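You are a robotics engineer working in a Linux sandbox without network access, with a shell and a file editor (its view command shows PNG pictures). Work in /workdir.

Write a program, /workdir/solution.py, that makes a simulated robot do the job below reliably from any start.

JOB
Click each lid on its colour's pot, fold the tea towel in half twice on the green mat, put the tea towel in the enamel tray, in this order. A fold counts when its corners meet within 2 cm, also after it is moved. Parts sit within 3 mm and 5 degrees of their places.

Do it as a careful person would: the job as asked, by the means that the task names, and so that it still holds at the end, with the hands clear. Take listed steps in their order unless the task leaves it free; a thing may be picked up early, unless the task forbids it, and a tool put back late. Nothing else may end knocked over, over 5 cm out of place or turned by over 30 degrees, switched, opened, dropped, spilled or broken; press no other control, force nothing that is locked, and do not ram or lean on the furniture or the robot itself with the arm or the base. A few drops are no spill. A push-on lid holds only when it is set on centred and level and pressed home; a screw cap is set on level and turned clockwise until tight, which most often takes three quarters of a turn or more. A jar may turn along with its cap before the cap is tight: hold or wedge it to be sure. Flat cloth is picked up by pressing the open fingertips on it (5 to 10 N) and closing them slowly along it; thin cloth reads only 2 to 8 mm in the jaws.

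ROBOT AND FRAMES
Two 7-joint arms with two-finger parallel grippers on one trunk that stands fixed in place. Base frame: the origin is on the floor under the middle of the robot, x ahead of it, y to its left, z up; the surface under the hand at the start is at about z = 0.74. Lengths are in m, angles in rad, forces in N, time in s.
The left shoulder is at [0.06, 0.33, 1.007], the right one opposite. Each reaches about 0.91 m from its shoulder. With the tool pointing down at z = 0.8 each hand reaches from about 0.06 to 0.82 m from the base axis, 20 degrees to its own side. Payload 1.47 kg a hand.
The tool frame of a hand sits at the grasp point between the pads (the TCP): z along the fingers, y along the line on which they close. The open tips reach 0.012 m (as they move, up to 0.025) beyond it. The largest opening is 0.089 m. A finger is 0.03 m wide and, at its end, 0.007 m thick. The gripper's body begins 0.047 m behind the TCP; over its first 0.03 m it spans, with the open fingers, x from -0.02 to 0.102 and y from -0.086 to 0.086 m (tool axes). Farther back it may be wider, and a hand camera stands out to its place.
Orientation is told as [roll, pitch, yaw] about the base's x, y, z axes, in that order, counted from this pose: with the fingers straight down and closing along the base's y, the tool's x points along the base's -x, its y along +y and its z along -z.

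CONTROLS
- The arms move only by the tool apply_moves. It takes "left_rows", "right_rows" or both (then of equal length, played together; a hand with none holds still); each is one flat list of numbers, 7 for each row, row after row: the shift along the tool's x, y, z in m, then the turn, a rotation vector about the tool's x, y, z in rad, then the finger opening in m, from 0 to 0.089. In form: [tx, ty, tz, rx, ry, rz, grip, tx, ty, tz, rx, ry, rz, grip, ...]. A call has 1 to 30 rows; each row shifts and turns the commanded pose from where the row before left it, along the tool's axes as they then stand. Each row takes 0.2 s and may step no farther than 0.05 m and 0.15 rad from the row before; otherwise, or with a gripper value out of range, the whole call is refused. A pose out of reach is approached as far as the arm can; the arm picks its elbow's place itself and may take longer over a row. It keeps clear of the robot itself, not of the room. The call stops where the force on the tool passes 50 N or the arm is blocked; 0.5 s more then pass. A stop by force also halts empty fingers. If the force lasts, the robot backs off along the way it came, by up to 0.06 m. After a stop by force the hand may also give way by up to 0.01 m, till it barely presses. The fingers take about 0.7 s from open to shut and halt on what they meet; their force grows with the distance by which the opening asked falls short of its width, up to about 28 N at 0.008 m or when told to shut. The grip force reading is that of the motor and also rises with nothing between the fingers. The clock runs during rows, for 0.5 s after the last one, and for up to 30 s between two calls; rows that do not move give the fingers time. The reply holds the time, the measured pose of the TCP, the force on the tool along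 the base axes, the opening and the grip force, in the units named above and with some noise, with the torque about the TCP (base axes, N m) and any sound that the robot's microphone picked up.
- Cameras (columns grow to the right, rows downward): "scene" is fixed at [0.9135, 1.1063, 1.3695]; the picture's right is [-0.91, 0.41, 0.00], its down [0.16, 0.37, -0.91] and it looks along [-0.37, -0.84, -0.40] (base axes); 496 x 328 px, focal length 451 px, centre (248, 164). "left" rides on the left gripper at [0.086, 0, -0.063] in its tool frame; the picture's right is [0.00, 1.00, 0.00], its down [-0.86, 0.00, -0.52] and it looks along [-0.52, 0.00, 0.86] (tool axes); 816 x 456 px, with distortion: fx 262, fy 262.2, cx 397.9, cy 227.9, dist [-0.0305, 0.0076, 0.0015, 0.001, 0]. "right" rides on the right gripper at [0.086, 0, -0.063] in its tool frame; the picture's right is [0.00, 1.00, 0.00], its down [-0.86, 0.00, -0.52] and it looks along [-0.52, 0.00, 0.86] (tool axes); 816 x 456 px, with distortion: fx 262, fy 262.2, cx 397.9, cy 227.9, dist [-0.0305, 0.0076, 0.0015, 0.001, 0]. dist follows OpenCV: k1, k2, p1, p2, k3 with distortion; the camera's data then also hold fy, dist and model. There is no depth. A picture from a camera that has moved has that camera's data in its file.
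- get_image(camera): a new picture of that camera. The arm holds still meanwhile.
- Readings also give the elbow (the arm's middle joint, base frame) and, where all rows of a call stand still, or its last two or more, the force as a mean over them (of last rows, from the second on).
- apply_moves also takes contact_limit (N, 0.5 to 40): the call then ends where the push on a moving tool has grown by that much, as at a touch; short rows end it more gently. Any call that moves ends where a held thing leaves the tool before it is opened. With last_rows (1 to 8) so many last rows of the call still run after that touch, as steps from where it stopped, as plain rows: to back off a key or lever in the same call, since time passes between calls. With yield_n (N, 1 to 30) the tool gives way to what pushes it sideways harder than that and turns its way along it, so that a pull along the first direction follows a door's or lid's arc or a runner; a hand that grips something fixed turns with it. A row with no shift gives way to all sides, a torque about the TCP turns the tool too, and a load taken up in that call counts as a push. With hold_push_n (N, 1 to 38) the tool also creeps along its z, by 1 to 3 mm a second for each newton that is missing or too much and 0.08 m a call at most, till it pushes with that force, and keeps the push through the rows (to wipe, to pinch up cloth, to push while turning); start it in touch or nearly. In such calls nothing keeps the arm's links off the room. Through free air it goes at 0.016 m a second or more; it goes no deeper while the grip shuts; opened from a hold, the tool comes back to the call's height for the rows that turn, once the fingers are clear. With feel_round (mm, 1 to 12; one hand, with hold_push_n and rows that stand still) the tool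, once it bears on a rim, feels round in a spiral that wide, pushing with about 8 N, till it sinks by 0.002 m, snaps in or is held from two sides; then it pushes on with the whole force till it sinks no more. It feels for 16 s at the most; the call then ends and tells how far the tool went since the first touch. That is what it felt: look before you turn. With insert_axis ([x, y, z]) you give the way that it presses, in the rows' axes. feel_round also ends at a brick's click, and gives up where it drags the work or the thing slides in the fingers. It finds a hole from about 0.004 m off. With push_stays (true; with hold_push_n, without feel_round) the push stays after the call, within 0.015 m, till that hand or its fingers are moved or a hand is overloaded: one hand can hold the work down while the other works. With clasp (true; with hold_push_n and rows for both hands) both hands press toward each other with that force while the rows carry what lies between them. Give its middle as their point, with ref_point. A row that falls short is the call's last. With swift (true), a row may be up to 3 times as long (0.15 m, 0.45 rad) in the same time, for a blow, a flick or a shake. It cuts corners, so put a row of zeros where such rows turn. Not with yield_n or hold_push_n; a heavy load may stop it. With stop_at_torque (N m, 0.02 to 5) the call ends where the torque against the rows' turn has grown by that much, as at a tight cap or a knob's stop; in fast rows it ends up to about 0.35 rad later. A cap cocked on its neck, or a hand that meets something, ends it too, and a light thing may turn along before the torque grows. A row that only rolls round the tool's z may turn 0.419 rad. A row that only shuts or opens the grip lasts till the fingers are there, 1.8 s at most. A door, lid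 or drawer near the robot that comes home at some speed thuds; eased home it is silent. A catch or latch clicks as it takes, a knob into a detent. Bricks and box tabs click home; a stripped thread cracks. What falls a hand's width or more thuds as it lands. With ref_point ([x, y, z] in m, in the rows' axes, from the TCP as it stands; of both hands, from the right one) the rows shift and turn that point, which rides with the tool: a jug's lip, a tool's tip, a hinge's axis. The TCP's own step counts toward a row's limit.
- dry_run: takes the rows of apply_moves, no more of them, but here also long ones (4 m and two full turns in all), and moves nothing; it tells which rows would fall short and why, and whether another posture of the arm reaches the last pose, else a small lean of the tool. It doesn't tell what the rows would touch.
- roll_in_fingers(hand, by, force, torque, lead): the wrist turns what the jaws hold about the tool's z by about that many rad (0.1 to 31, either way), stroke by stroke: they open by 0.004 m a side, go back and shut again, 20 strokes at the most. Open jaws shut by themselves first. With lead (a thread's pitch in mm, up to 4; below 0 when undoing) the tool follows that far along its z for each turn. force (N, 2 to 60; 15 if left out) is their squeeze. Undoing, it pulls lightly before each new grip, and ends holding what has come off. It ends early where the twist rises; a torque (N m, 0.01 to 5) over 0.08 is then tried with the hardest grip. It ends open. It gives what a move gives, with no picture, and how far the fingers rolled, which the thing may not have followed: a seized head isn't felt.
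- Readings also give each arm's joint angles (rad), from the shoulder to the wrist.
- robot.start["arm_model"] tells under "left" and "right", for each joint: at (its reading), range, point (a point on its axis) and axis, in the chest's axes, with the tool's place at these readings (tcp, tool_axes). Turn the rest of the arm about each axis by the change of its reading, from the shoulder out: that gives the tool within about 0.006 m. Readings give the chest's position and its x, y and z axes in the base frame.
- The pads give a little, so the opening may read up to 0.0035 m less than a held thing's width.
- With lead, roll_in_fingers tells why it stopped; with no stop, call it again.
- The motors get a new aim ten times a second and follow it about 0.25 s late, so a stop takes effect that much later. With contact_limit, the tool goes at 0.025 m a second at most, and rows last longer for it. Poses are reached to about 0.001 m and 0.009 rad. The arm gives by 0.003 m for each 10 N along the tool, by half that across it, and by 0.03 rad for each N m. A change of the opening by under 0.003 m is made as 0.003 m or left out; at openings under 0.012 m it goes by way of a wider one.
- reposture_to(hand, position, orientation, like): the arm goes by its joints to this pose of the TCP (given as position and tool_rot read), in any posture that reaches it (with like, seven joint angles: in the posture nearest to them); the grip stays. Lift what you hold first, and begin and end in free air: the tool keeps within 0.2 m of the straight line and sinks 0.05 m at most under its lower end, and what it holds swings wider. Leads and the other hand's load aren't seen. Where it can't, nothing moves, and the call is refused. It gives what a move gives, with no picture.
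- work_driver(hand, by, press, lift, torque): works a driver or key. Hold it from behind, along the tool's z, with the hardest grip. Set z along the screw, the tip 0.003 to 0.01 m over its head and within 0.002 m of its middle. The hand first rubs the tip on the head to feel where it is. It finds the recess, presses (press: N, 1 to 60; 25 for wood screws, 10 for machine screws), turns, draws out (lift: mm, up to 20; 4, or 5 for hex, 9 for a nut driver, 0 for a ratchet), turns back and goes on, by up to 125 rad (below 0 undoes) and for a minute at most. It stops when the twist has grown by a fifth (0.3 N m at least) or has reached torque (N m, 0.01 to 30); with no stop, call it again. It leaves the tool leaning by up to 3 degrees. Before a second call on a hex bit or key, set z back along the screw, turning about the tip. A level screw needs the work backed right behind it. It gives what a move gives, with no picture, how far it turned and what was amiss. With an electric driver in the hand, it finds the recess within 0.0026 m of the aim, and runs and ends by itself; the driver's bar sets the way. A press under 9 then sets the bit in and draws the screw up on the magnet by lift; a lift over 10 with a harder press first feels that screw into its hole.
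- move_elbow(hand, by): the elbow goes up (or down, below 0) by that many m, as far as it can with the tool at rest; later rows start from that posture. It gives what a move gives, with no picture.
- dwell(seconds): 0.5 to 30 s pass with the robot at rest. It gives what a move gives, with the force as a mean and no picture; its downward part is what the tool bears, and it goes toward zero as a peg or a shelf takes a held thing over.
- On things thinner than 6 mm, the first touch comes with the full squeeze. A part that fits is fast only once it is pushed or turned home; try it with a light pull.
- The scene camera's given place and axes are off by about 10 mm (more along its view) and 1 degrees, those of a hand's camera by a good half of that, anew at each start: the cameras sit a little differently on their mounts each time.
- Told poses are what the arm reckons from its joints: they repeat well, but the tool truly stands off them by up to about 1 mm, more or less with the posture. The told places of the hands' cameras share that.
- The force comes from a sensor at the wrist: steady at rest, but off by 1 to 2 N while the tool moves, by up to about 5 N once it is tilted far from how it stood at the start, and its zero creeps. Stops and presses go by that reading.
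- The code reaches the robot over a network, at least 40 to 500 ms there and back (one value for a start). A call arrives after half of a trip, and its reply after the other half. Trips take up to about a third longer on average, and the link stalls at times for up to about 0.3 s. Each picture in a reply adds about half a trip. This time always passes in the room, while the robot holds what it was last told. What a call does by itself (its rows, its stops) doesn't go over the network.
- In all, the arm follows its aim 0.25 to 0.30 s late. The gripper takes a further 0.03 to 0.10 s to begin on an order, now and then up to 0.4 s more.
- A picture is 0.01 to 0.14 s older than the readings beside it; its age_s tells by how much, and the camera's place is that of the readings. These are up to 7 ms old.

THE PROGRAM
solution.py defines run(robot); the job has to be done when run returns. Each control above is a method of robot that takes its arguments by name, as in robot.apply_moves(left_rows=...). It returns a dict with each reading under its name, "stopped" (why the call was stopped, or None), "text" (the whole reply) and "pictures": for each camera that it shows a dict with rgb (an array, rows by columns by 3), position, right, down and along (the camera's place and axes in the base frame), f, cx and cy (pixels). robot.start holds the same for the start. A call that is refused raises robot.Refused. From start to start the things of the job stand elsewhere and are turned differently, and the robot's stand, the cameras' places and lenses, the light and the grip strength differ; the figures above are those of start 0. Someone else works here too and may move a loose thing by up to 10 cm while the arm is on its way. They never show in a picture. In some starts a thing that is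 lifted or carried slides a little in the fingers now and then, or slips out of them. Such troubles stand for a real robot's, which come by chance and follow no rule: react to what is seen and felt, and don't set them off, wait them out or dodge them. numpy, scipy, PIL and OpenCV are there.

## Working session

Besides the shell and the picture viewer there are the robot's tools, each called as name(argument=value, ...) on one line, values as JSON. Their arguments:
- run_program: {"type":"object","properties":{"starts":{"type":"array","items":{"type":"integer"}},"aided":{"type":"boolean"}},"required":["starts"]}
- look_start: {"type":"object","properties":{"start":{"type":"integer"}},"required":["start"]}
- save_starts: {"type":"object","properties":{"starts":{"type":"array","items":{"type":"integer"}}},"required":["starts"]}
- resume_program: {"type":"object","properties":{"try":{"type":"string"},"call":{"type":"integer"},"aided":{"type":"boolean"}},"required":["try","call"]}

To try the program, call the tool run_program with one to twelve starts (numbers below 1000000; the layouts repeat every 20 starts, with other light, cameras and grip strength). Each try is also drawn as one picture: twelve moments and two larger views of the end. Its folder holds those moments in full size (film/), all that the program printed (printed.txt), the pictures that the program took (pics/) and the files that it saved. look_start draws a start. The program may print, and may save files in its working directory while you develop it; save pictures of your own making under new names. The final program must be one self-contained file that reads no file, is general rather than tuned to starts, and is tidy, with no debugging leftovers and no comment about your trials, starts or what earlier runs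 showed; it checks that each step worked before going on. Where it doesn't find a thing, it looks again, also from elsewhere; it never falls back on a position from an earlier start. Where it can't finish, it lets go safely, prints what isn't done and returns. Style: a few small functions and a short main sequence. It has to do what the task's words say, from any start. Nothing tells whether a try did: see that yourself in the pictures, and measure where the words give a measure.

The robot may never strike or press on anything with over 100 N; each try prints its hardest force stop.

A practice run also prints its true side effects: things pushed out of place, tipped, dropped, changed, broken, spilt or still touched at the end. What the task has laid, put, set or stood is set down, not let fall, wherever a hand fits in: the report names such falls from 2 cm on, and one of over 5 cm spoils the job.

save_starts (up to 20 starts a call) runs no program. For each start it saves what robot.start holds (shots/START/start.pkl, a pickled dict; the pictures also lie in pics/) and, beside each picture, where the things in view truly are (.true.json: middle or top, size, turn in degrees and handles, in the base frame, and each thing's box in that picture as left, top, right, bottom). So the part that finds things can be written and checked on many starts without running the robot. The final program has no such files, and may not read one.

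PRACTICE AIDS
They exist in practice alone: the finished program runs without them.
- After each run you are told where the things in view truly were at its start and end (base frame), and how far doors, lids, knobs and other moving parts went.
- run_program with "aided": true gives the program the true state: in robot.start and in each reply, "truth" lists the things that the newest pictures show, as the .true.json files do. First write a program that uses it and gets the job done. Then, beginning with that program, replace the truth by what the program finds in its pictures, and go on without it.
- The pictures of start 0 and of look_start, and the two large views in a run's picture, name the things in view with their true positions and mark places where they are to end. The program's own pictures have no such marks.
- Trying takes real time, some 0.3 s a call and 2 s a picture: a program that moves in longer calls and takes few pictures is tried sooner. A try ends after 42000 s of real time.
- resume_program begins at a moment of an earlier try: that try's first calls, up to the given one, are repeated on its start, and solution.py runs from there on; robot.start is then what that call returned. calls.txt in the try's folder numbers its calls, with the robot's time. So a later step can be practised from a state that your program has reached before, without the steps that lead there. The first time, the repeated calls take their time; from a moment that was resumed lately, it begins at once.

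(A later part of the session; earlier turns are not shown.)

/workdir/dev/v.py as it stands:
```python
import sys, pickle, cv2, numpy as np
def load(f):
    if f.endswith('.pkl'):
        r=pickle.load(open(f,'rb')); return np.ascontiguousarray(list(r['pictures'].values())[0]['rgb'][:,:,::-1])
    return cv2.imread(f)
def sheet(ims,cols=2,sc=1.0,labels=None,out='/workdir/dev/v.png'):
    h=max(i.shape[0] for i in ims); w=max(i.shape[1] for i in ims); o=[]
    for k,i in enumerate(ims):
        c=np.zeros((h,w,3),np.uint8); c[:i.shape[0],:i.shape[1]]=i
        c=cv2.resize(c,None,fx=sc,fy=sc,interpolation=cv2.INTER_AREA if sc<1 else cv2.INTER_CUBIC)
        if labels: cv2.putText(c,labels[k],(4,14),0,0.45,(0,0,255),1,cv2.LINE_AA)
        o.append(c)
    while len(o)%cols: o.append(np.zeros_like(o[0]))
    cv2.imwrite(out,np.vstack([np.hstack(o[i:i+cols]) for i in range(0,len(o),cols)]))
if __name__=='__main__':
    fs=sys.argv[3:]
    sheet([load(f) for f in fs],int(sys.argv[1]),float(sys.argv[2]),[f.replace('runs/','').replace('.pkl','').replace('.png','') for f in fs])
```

```bash
cd /workdir; for s in 134 126; do echo == $s; grep -E "^[<>U]|shot|reach|left the" runs/067_start$s/log.txt | grep -v "lies_flat <" | sed -E 's/ l \[.*(left hand out|right hand out|stopped in)/ \1/; s/ r \[.*(left hand out|right hand out|stopped in)/ \1/' | cut -c1-170 | tail -n +12; done | grep -v "^> best_pair\|^< lies\|^> pinch_tips\|^< drag" | head -150
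```

```text
== 134
< calibrate None
  #14 shot009_right [[0.641, -0.278, 0.741], [0.734, -0.42, 0.744], [0.678, -0.372, 0.801], [0.515, -0.228, 0.741]] open 0.30 d [135, 93, 169, 225, 117, 291]
< best_pair None
> drag_out (135, [0.733, -0.4212], [-0.9998, 0.0178], 0.6526, 0.5284, [-0.5831, 0.8124])
< pinch_tips True
  #23 shot010_right [[0.774, -0.081, 0.745], [0.615, -0.463, 0.741], [0.663, -0.24, 0.743], [0.541, 0.02, 0.755]] open 0.48 d [254, 228, 413, 287, 193, 488]
< best_pair {left: (610, [0.5357, 0.0217], [0.481, -0.8767], 1.0000, 0.0583, [0.0885, -0.9961]), right: (240, [0.5989, -0.4634], [0.6706, 0.7418], 1.0000, 0.0000, [0.9289
< pinch_tips True
> lay_out 0.2830, 0.0100, 1
< lay_out True
  #33 shot011_right [[0.548, -0.08, 0.741], [0.818, -0.405, 0.753], [0.598, -0.268, 0.741], [0.811, 0.086, 0.751]] open 0.56 d [311, 259, 422, 413, 194, 491]
< best_pair None
> drag_out (0, [0.551, -0.081], [0.9876, -0.1568], 0.8149, 0.9099, [0.6062, -0.7953])
< pinch_tips True
  #42 shot012_right [[0.619, -0.458, 0.772], [0.505, -0.081, 0.741], [0.795, -0.014, 0.741], [0.666, -0.221, 0.754]] open 0.54 d [242, 297, 395, 244, 478, 213]
< best_pair {left: (610, [0.5009, -0.0812], [0.8316, -0.5554], 0.7333, 0.2491, [-0.0353, -0.9994]), right: (198, [0.6176, -0.4766], [-0.0065, 1.0], 0.4713, 0.5731, [-0.77
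< pinch_tips True
> lay_out 0.2830, 0.0100, 1
< lay_out True
  #52 shot013_right [[0.786, -0.357, 0.768], [0.807, 0.045, 0.743], [0.554, 0.082, 0.744], [0.542, -0.354, 0.743]] open 0.82 d [245, 255, 403, 436, 497, 478]
< best_pair {left: (573, [0.5559, 0.0799], [0.623, -0.7822], 0.8667, 0.9406, [-0.138, -0.9904]), right: (77, [0.5425, -0.3532], [0.7282, 0.6854], 0.8224, 0.8065, [0.0433,
< pinch_tips True
> lay_out 0.2830, 0.0100, -1
< lay_out False
  #57 t=147.7 real 10 stopped in row 9 (left hand): the held thing left the tool; the commanded pose is now the measured one D[53, 84, 372, 324, 297, 403] Z[1, 16, 6, 13]
  #61 shot014_right [[0.656, -0.263, 0.741], [0.611, 0.106, 0.756], [0.585, 0.026, 0.746], [0.62, -0.314, 0.741]] open 0.27 d [62, 84, 372, 341, 297, 420]
> drag_out (401, [0.6103, 0.1283], [-0.1157, -0.9933], 0.8739, 0.3037, [-0.664, -0.7477])
< pinch_tips True
  #70 shot015_right [[0.633, -0.125, 0.741], [0.625, -0.456, 0.742], [0.611, -0.362, 0.741], [0.683, -0.014, 0.749]] open 0.43 d [122, 95, 331, 355, 238, 445]
< best_pair {left: (392, [0.6104, -0.039], [0.7068, -0.7074], 0.7459, 0.5154, [-0.0829, -0.9966]), right: (57, [0.6082, -0.4748], [0.5633, 0.8262], 0.5512, 0.7453, [-0.25
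< pinch_tips True
> lay_out 0.2830, 0.0100, 1
< lay_out True
  #80 shot016_right [[0.775, 0.043, 0.749], [0.81, -0.342, 0.748], [0.607, -0.294, 0.741], [0.721, 0.112, 0.757]] open 0.56 d [87, 208, 386, 422, 376, 462]
< best_pair {left: (413, [0.7236, 0.1178], [0.3571, -0.9341], 0.7092, 0.4983, [-0.5349, -0.8449]), right: (1, [0.609, -0.2929], [0.8916, 0.4528], 0.7947, 0.9400, [0.2711,
< pinch_tips True
> lay_out 0.2830, 0.0100, 1
  #84 t=220.3 real 6 stopped in row 3 (right hand): the held thing left the tool; the commanded pose is now the measured one D[68, 207, 368, 391, 366, 415] Z[43, 8, 1, 86
< lay_out False
  #89 shot017_right [[0.65, -0.037, 0.755], [0.805, -0.306, 0.748], [0.601, -0.267, 0.741], [0.614, -0.09, 0.757]] open 0.42 d [64, 207, 310, 178, 235, 288]
< best_pair None
> drag_out (110, [0.6029, -0.2666], [0.8308, 0.5566], 0.6495, 0.8381, [0.1184, 0.993])
< pinch_tips True
  #98 shot018_right [[0.704, 0.016, 0.765], [0.656, -0.263, 0.747], [0.593, -0.461, 0.747], [0.55, -0.145, 0.757]] open 0.39 d [222, 207, 283, 319, 490, 158]
< best_pair {left: (386, [0.7015, 0.0236], [-0.2724, -0.9622], 1.0000, 0.3159, [0.6657, -0.7462]), right: (114, [0.5955, -0.463], [-0.0792, 0.9969], 1.0000, 0.0058, [0.15
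< pinch_tips True
> lay_out 0.2830, 0.0100, 1
< lay_out True
  #108 shot019_right [[0.764, 0.099, 0.743], [0.538, -0.249, 0.765], [0.778, -0.403, 0.763], [0.589, -0.084, 0.764]] open 0.55 d [254, 285, 415, 370, 502, 172]
< best_pair None
> drag_out (0, [0.5323, -0.257], [0.9653, 0.2611], 0.4267, 0.1805, [0.2715, 0.9624])
< pinch_tips True
  #117 shot020_right [[0.581, -0.225, 0.741], [0.61, -0.457, 0.765], [0.658, -0.345, 0.741], [0.615, -0.024, 0.741]] open 0.49 d [203, 124, 235, 323, 142, 433]
< best_pair {left: (502, [0.5584, -0.0179], [0.8814, -0.4724], 0.3665, 0.1809, [0.1066, -0.9943]), right: (164, [0.6104, -0.4724], [0.2368, 0.9716], 0.4887, 0.1251, [-0.7
< pinch_tips True
> lay_out 0.2830, 0.0100, 1
< lay_out True
UNFINISHED the towel could not be spread out
== 126
< calibrate None
  #14 shot009_right [[0.37, -0.263, 0.741], [0.459, -0.404, 0.742], [0.392, -0.336, 0.8], [0.237, -0.236, 0.741]] open 0.29 d [135, 111, 166, 193, 96, 278]
< best_pair None
> drag_out (167, [0.4423, -0.4292], [-0.4433, 0.8964], 0.7080, 0.1117, [0.1875, 0.9823])
< pinch_tips True
  #23 shot010_right [[0.501, 0.0, 0.741], [0.485, -0.418, 0.745], [0.609, -0.311, 0.741], [0.482, 0.072, 0.741]] open 0.61 d [74, 163, 418, 403, 329, 490]
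< best_pair {left: (635, [0.351, 0.0182], [0.8995, -0.437], 0.6100, 0.6066, [0.2094, -0.9778]), right: (225, [0.4572, -0.4169], [0.5804, 0.8144], 0.7759, 0.1045, [-0.3451
< pinch_tips True
> lay_out 0.2830, 0.0100, 1
< lay_out True
  #33 shot011_right [[0.576, 0.083, 0.746], [0.67, -0.333, 0.741], [0.458, -0.247, 0.741], [0.617, 0.122, 0.753]] open 0.60 d [57, 228, 426, 401, 350, 458]
< best_pair {left: (453, [0.5691, 0.1116], [0.6985, -0.7156], 0.0393, 0.0049, [-0.4261, -0.9047]), right: (1, [0.4582, -0.2458], [0.8767, 0.4811], 0.8796, 0.9515, [0.231,
< pinch_tips True
> lay_out 0.2830, 0.0100, 1
< lay_out True
  #43 shot012_right [[0.681, 0.056, 0.741], [0.44, -0.25, 0.742], [0.65, -0.28, 0.757], [0.696, 0.105, 0.741]] open 0.62 d [51, 212, 389, 388, 337, 437]
< best_pair {left: (408, [0.5723, 0.1521], [0.5138, -0.8579], 0.5824, 0.1767, [-0.5066, -0.8622]), right: (1, [0.3982, -0.2358], [0.8753, 0.4837], 0.7783, 0.8815, [0.2155
< pinch_tips True
> lay_out 0.2830, 0.0100, 1
< lay_out True
  #53 shot013_right [[0.571, 0.087, 0.755], [0.674, -0.316, 0.75], [0.486, -0.263, 0.741], [0.642, 0.087, 0.741]] open 0.47 d [72, 195, 415, 383, 360, 404]
< best_pair {left: (414, [0.5735, 0.0919], [0.6711, -0.7414], 0.5646, 0.0812, [-0.4919, -0.8707]), right: (1, [0.4842, -0.2599], [0.8687, 0.4954], 0.7465, 0.8225, [0.1413
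< pinch_tips True
> lay_out 0.2830, 0.0100, 1
< lay_out True
  #63 shot014_right [[0.717, 0.071, 0.741], [0.483, -0.239, 0.745], [0.615, -0.274, 0.742], [0.653, 0.101, 0.772]] open 0.47 d [77, 136, 388, 378, 359, 381]
< best_pair {left: (378, [0.6035, 0.154], [0.5168, -0.8561], 0.7105, 0.6914, [-0.3993, -0.9168]), right: (2, [0.4413, -0.2375], [0.806, 0.5919], 0.5174, 0.6214, [0.039, 0
< pinch_tips True
> lay_out 0.2830, 0.0100, 1
< lay_out True
  #73 shot015_right [[0.483, 0.049, 0.741], [0.659, -0.29, 0.742], [0.477, -0.299, 0.741], [0.581, 0.086, 0.741]] open 0.53 d [104, 182, 381, 398, 348, 384]
< best_pair {left: (377, [0.5804, 0.112], [0.6316, -0.7753], 0.3899, 0.0099, [-0.5837, -0.812]), right: (2, [0.4796, -0.2993], [0.7442, 0.668], 0.7794, 0.9176, [0.0721, 0
< pinch_tips True
> lay_out 0.2830, 0.0100, 1
< lay_out True
  #83 shot016_right [[0.616, -0.02, 0.754], [0.378, -0.173, 0.754], [0.651, -0.295, 0.753], [0.637, 0.08, 0.753]] open 0.53 d [102, 299, 282, 375, 277, 362]
< best_pair {left: (388, [0.6888, 0.1423], [-0.8973, -0.4413], 1.0000, 0.0271, [-0.3992, -0.9168]), right: (0, [0.3716, -0.1659], [0.9981, 0.0608], 0.3989, 0.5559, [0.564
< pinch_tips True
> lay_out 0.2830, 0.0100, 1
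< lay_out True
  #93 shot017_right [[0.574, 0.083, 0.741], [0.651, -0.318, 0.754], [0.449, -0.206, 0.741], [0.723, 0.068, 0.773]] open 0.50 d [153, 231, 408, 388, 314, 393]
< best_pair {left: (412, [0.6507, 0.1182], [0.6124, -0.7905], 0.4230, 0.0039, [-0.7308, -0.6826]), right: (1, [0.4502, -0.2059], [0.964, 0.266], 0.7756, 0.9359, [0.4846, 
< pinch_tips True
> lay_out 0.2830, 0.0100, 1
< lay_out True
  #103 shot018_right [[0.571, 0.009, 0.741], [0.428, -0.184, 0.741], [0.652, -0.301, 0.748], [0.657, 0.068, 0.741]] open 0.42 d [104, 252, 240, 369, 320, 340]
< best_pair {left: (345, [0.7187, 0.0926], [-0.9841, -0.1776], 0.7469, 0.0000, [-0.864, 0.5036]), right: (137, [0.654, -0.3008], [-0.5492, 0.8357], 0.8147, 0.7460, [0.169
< pinch_tips True
> lay_out 0.2830, 0.0100, 1
< lay_out True
  #113 shot019_right [[0.589, -0.026, 0.772], [0.405, -0.212, 0.754], [0.679, -0.31, 0.741], [0.577, 0.064, 0.751]] open 0.51 d [93, 291, 262, 387, 299, 325]
< best_pair {left: (363, [0.679, 0.0878], [-0.9629, -0.2699], 0.6988, 0.1601, [-0.5016, -0.8651]), right: (8, [0.4017, -0.2211], [0.8477, 0.5305], 0.2559, 0.2348, [0.0867
< pinch_tips True
> lay_out 0.2830, 0.0100, 1
< lay_out True
  #123 shot020_right [[0.72, -0.018, 0.747], [0.654, -0.307, 0.75], [0.468, -0.221, 0.741], [0.594, 0.042, 0.751]] open 0.39 d [139, 205, 296, 291, 323, 354]
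< best_pair {left: (381, [0.6365, 0.1164], [0.3274, -0.9449], 0.5728, 0.2058, [-0.5485, -0.8362]), right: (1, [0.4682, -0.2198], [0.9116, 0.4111], 0.6801, 0.8628, [0.3128
< pinch_tips True
> lay_out 0.2830, 0.0100, 1
< lay_out True
UNFINISHED the towel could not be spread out
```

```bash
cd /workdir/runs; python3 - <<'E'
import sys,glob; sys.path.insert(0,'/workdir/dev')
from v import *
fs=[f for s in (134,126) for f in sorted(glob.glob('067_start%d/shot*.pkl'%s))[8:20]]
sheet([load(f)[:330,130:720] for f in fs],4,0.8,[f[9:-4] for f in fs])
E
```

```text
(no output)
```

View /workdir/dev/v.png

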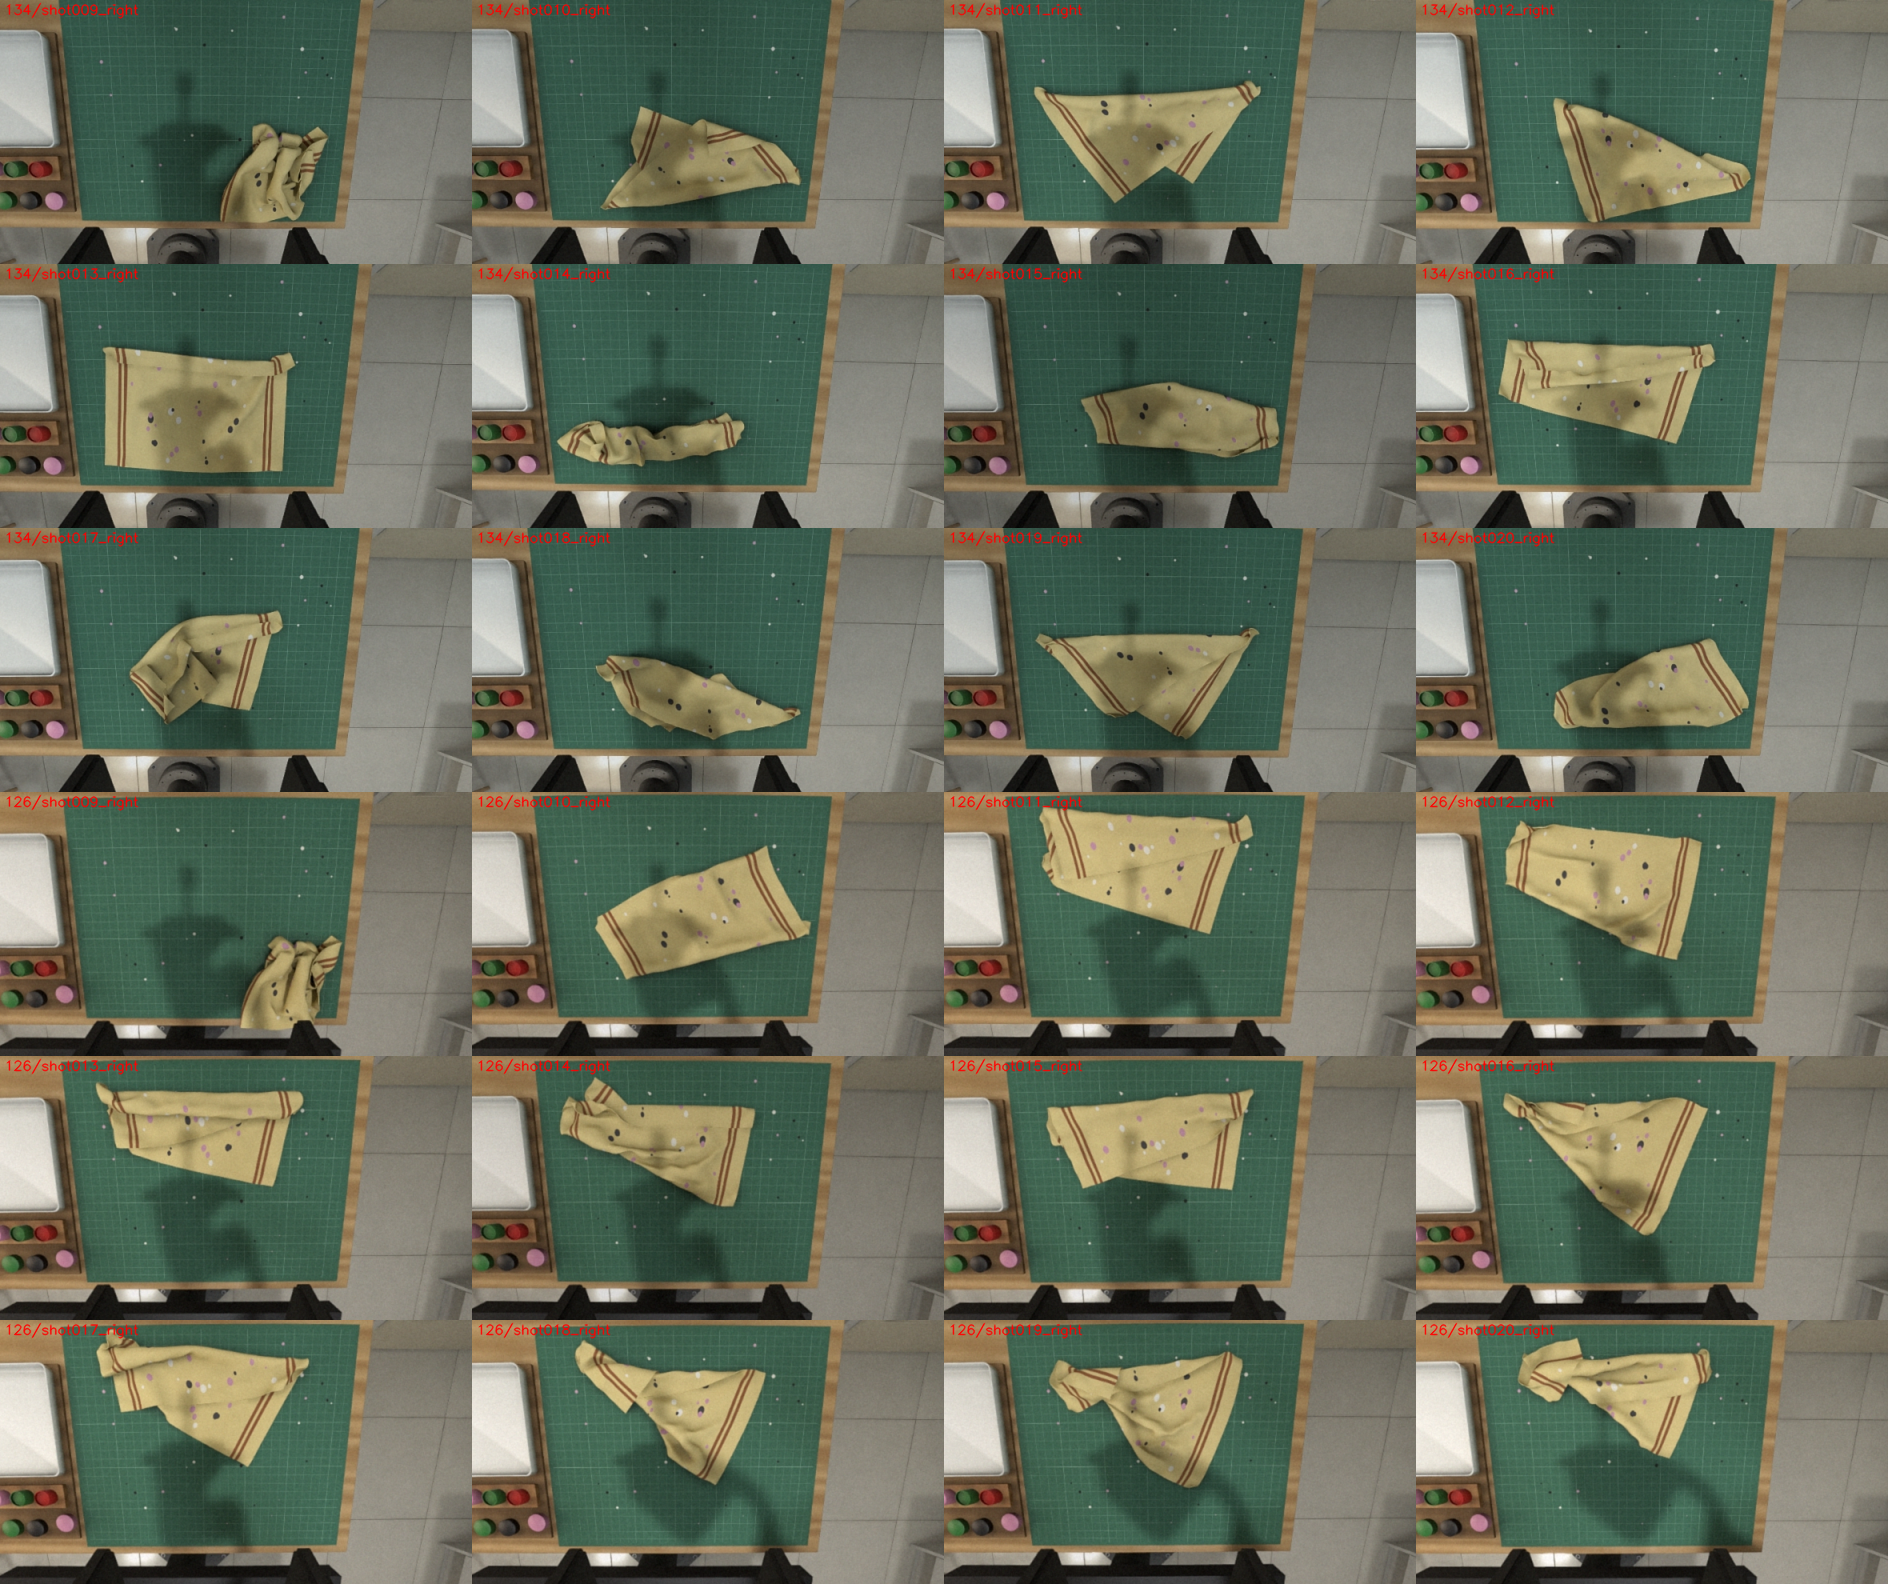

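```bash
cd /workdir; wc -l src/*; cat src/0_head.py src/1_arms.py
```

```text
   42 src/0_head.py
  120 src/1_arms.py
  148 src/2_sight.py
  108 src/3_round_sight.py
  128 src/4_towel_sight.py
  173 src/5_lids.py
  233 src/6_towel.py
  952 total
"""Clicks the lids on their pots, folds the tea towel twice on the mat and lays it in the tray."""
from collections import namedtuple

import cv2
import numpy as np
from numpy.linalg import norm
from scipy.optimize import least_squares, linear_sum_assignment
from scipy.spatial.transform import Rotation as Rot

PI = np.pi
TABLE = 0.74
MAT_HALF = np.array([0.25, 0.32])
SIDE = {'left': 1, 'right': -1}
HANDS = tuple(SIDE)
OPEN = 0.089


class Unfinished(Exception):
    """A step that could not be done."""


def unit(v):
    v = np.asarray(v, float)
    return v / np.maximum(norm(v, axis=-1, keepdims=True), 1e-9)


def heading(v):
    return np.arctan2(v[1], v[0])


def towards(angle):
    return np.array([np.cos(angle), np.sin(angle)])


def across(v):
    return np.array([-v[1], v[0]])


def bell(error, width):
    return np.exp(-(error / width) ** 2)


# ---------------------------------------------------------------- arms
# A pose is [x, y, z, yaw, lean x, lean y]; the lean swings the fingertips out from straight down.

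def tool_axes(yaw, lean):
    turn = Rot.from_rotvec([lean[1], -lean[0], 0]) * Rot.from_rotvec([0, 0, yaw])
    return turn.as_matrix() @ np.diag([-1.0, 1.0, -1.0])


def from_shoulder(hand, xy):
    return np.asarray(xy[:2]) - [0.06, 0.33 * SIDE[hand]]


def needed_lean(hand, xy, z, way=None):
    """The least lean, outward or else along the line 'way', with which the hand reaches this point."""
    out = from_shoulder(hand, xy)
    way = unit(out) if way is None or abs(way @ unit(out)) < 0.4 else way * np.sign(way @ out)
    for lean in np.arange(0, 1.5, 0.02):
        axis = np.r_[way * np.sin(lean), -np.cos(lean)]
        wrist = np.r_[out, z - 1.007] - 0.247 * axis
        if np.hypot(norm(np.cross(wrist, axis)) - 0.076, wrist @ axis) < 0.635:
            break
    return way * lean


def at(hand, xy, z, yaw, lean=None):
    """The pose whose fingertips stand where those of an upright tool at (xy, z) would."""
    lean = needed_lean(hand, xy, z) if lean is None else lean
    return np.r_[np.r_[xy[:2], z] - 0.024 * (tool_axes(yaw, lean)[:, 2] + [0, 0, 1]), yaw, lean]


def touching(hand, xy, z, yaw, onward=(0, 0)):
    """Like 'at', but with both fingertips level and their lowest edges on the spot, even farther onward."""
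    lean = needed_lean(hand, xy + onward, z, towards(yaw))
    edge = 0.015 * lean / max(norm(lean), 0.1)
    return at(hand, xy + edge, z + 0.015 * np.sin(norm(lean)), yaw, lean)


def camera_over(xy, height, yaw, tip=0.35):
    """The pose that puts the hand's camera that high above a point of the table."""
    lean = -towards(yaw) * tip
    return np.r_[np.r_[xy, TABLE + height] - tool_axes(yaw, lean) @ [0.086, 0, -0.063], yaw, lean]


def yaw_closing_along(hand, angle, xy, later_turn=0.0):
    """The yaw that closes the jaws along this angle and leaves the wrist most room."""
    easiest = heading(from_shoulder(hand, xy)) / 2 + SIDE[hand] * PI - later_turn / 2
    return easiest + (angle - easiest) % PI - PI / 2


def row(a, b, grip):
    first, second = tool_axes(a[3], a[4:]), tool_axes(b[3], b[4:])
    return [*(first.T @ (b[:3] - a[:3])), *Rot.from_matrix(first.T @ second).as_rotvec(), grip]


class Rig:
    """The robot, its latest readings and what is known of the cameras and the mat."""

    def __init__(self, robot):
        self.robot, self.last = robot, robot.start
        self.grip = {hand: OPEN for hand in HANDS}
        self.mount = {hand: np.zeros(6) for hand in HANDS}
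        self.cast = {hand: np.zeros(2) for hand in HANDS}
        self.mat = None
        self.snaps = 0          # how many the microphone has picked up
        self.free_edge = -1     # the towel's edge that was laid down first: -1 near, 1 far

    def pose(self, hand):
        turn = Rot.from_euler('xyz', self.last[hand + '_tool_rot'])
        place, along = self.last[hand + '_position'], turn.apply([0, 0, -1])
        lean = unit(along[:2]) * np.arctan2(norm(along[:2]), -along[2])
        yaw = heading((Rot.from_rotvec([-lean[1], lean[0], 0]) * turn).apply([1, 0, 0]))
        wrist = heading(from_shoulder(hand, place)) + SIDE[hand] * (PI + self.last[hand + '_joint angles'][6])
        return np.r_[place, yaw + 2 * PI * np.round((wrist - yaw) / (2 * PI)), lean]

    def nudged(self, hand, x=0.0, y=0.0, z=0.0):
        """The pose that has the fingertips so far from where they are."""
        pose = self.pose(hand)
        place = pose[:3] + 0.024 * (tool_axes(pose[3], pose[4:])[:, 2] + [0, 0, 1]) + [x, y, z]
        return at(hand, place, place[2], pose[3])

    def gap(self, hand):
        return self.last[hand + '_finger_gap']

    def holds(self, *hands):
        return all(self.grip[hand] < 0.01 and 0.001 < self.gap(hand) < 0.018 for hand in hands)

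    def play(self, rows, **options):
        """Plays rows for one or both hands; tells whether all of them ran."""
        for k in range(0, max(map(len, rows.values())), 30):
            flat = {hand + '_rows': np.ravel(rows[hand][k:k + 30]).tolist() for hand in rows}
            self.last = self.robot.apply_moves(**flat, **options)
            self.snaps += 'snap' in self.last['text'].partition('heard:')[2]
            if self.last['stopped']:
                return False
        return True

    def go(self, ways, grip=None, step=0.048, swift=False, **options):
        """Moves hands through poses ({hand: [pose, ...]}), in step with each other."""
        turn = 0.138
        if swift:
            step, turn, options = 0.12, 0.38, dict(options, swift=True)
        if grip is not None:
            self.grip.update(dict.fromkeys(ways, grip))
        paths = {hand: [self.pose(hand)] for hand in ways}
        for aims in zip(*ways.values()):
            legs = [aim - paths[hand][-1] for hand, aim in zip(ways, aims)]
            count = int(max(max(norm(leg[:3]) / step, norm(leg[3:]) / turn) for leg in legs)) + 1
            for hand, aim in zip(ways, aims):
                paths[hand] += list(np.linspace(paths[hand][-1], aim, count + 1)[1:])
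        rows = {hand: [row(a, b, self.grip[hand]) for a, b in zip(path, path[1:])] for hand, path in paths.items()}
        return self.play(rows, **options)

    def fingers(self, hands, gaps):
        self.grip.update(dict.fromkeys(hands, gaps[-1]))
        return self.play({hand: [[0] * 6 + [gap] for gap in gaps] for hand in hands})

    def view(self, hand):
        return View(self.robot.get_image(camera=hand)['pictures'][hand], self.mount[hand], self.cast[hand])
```

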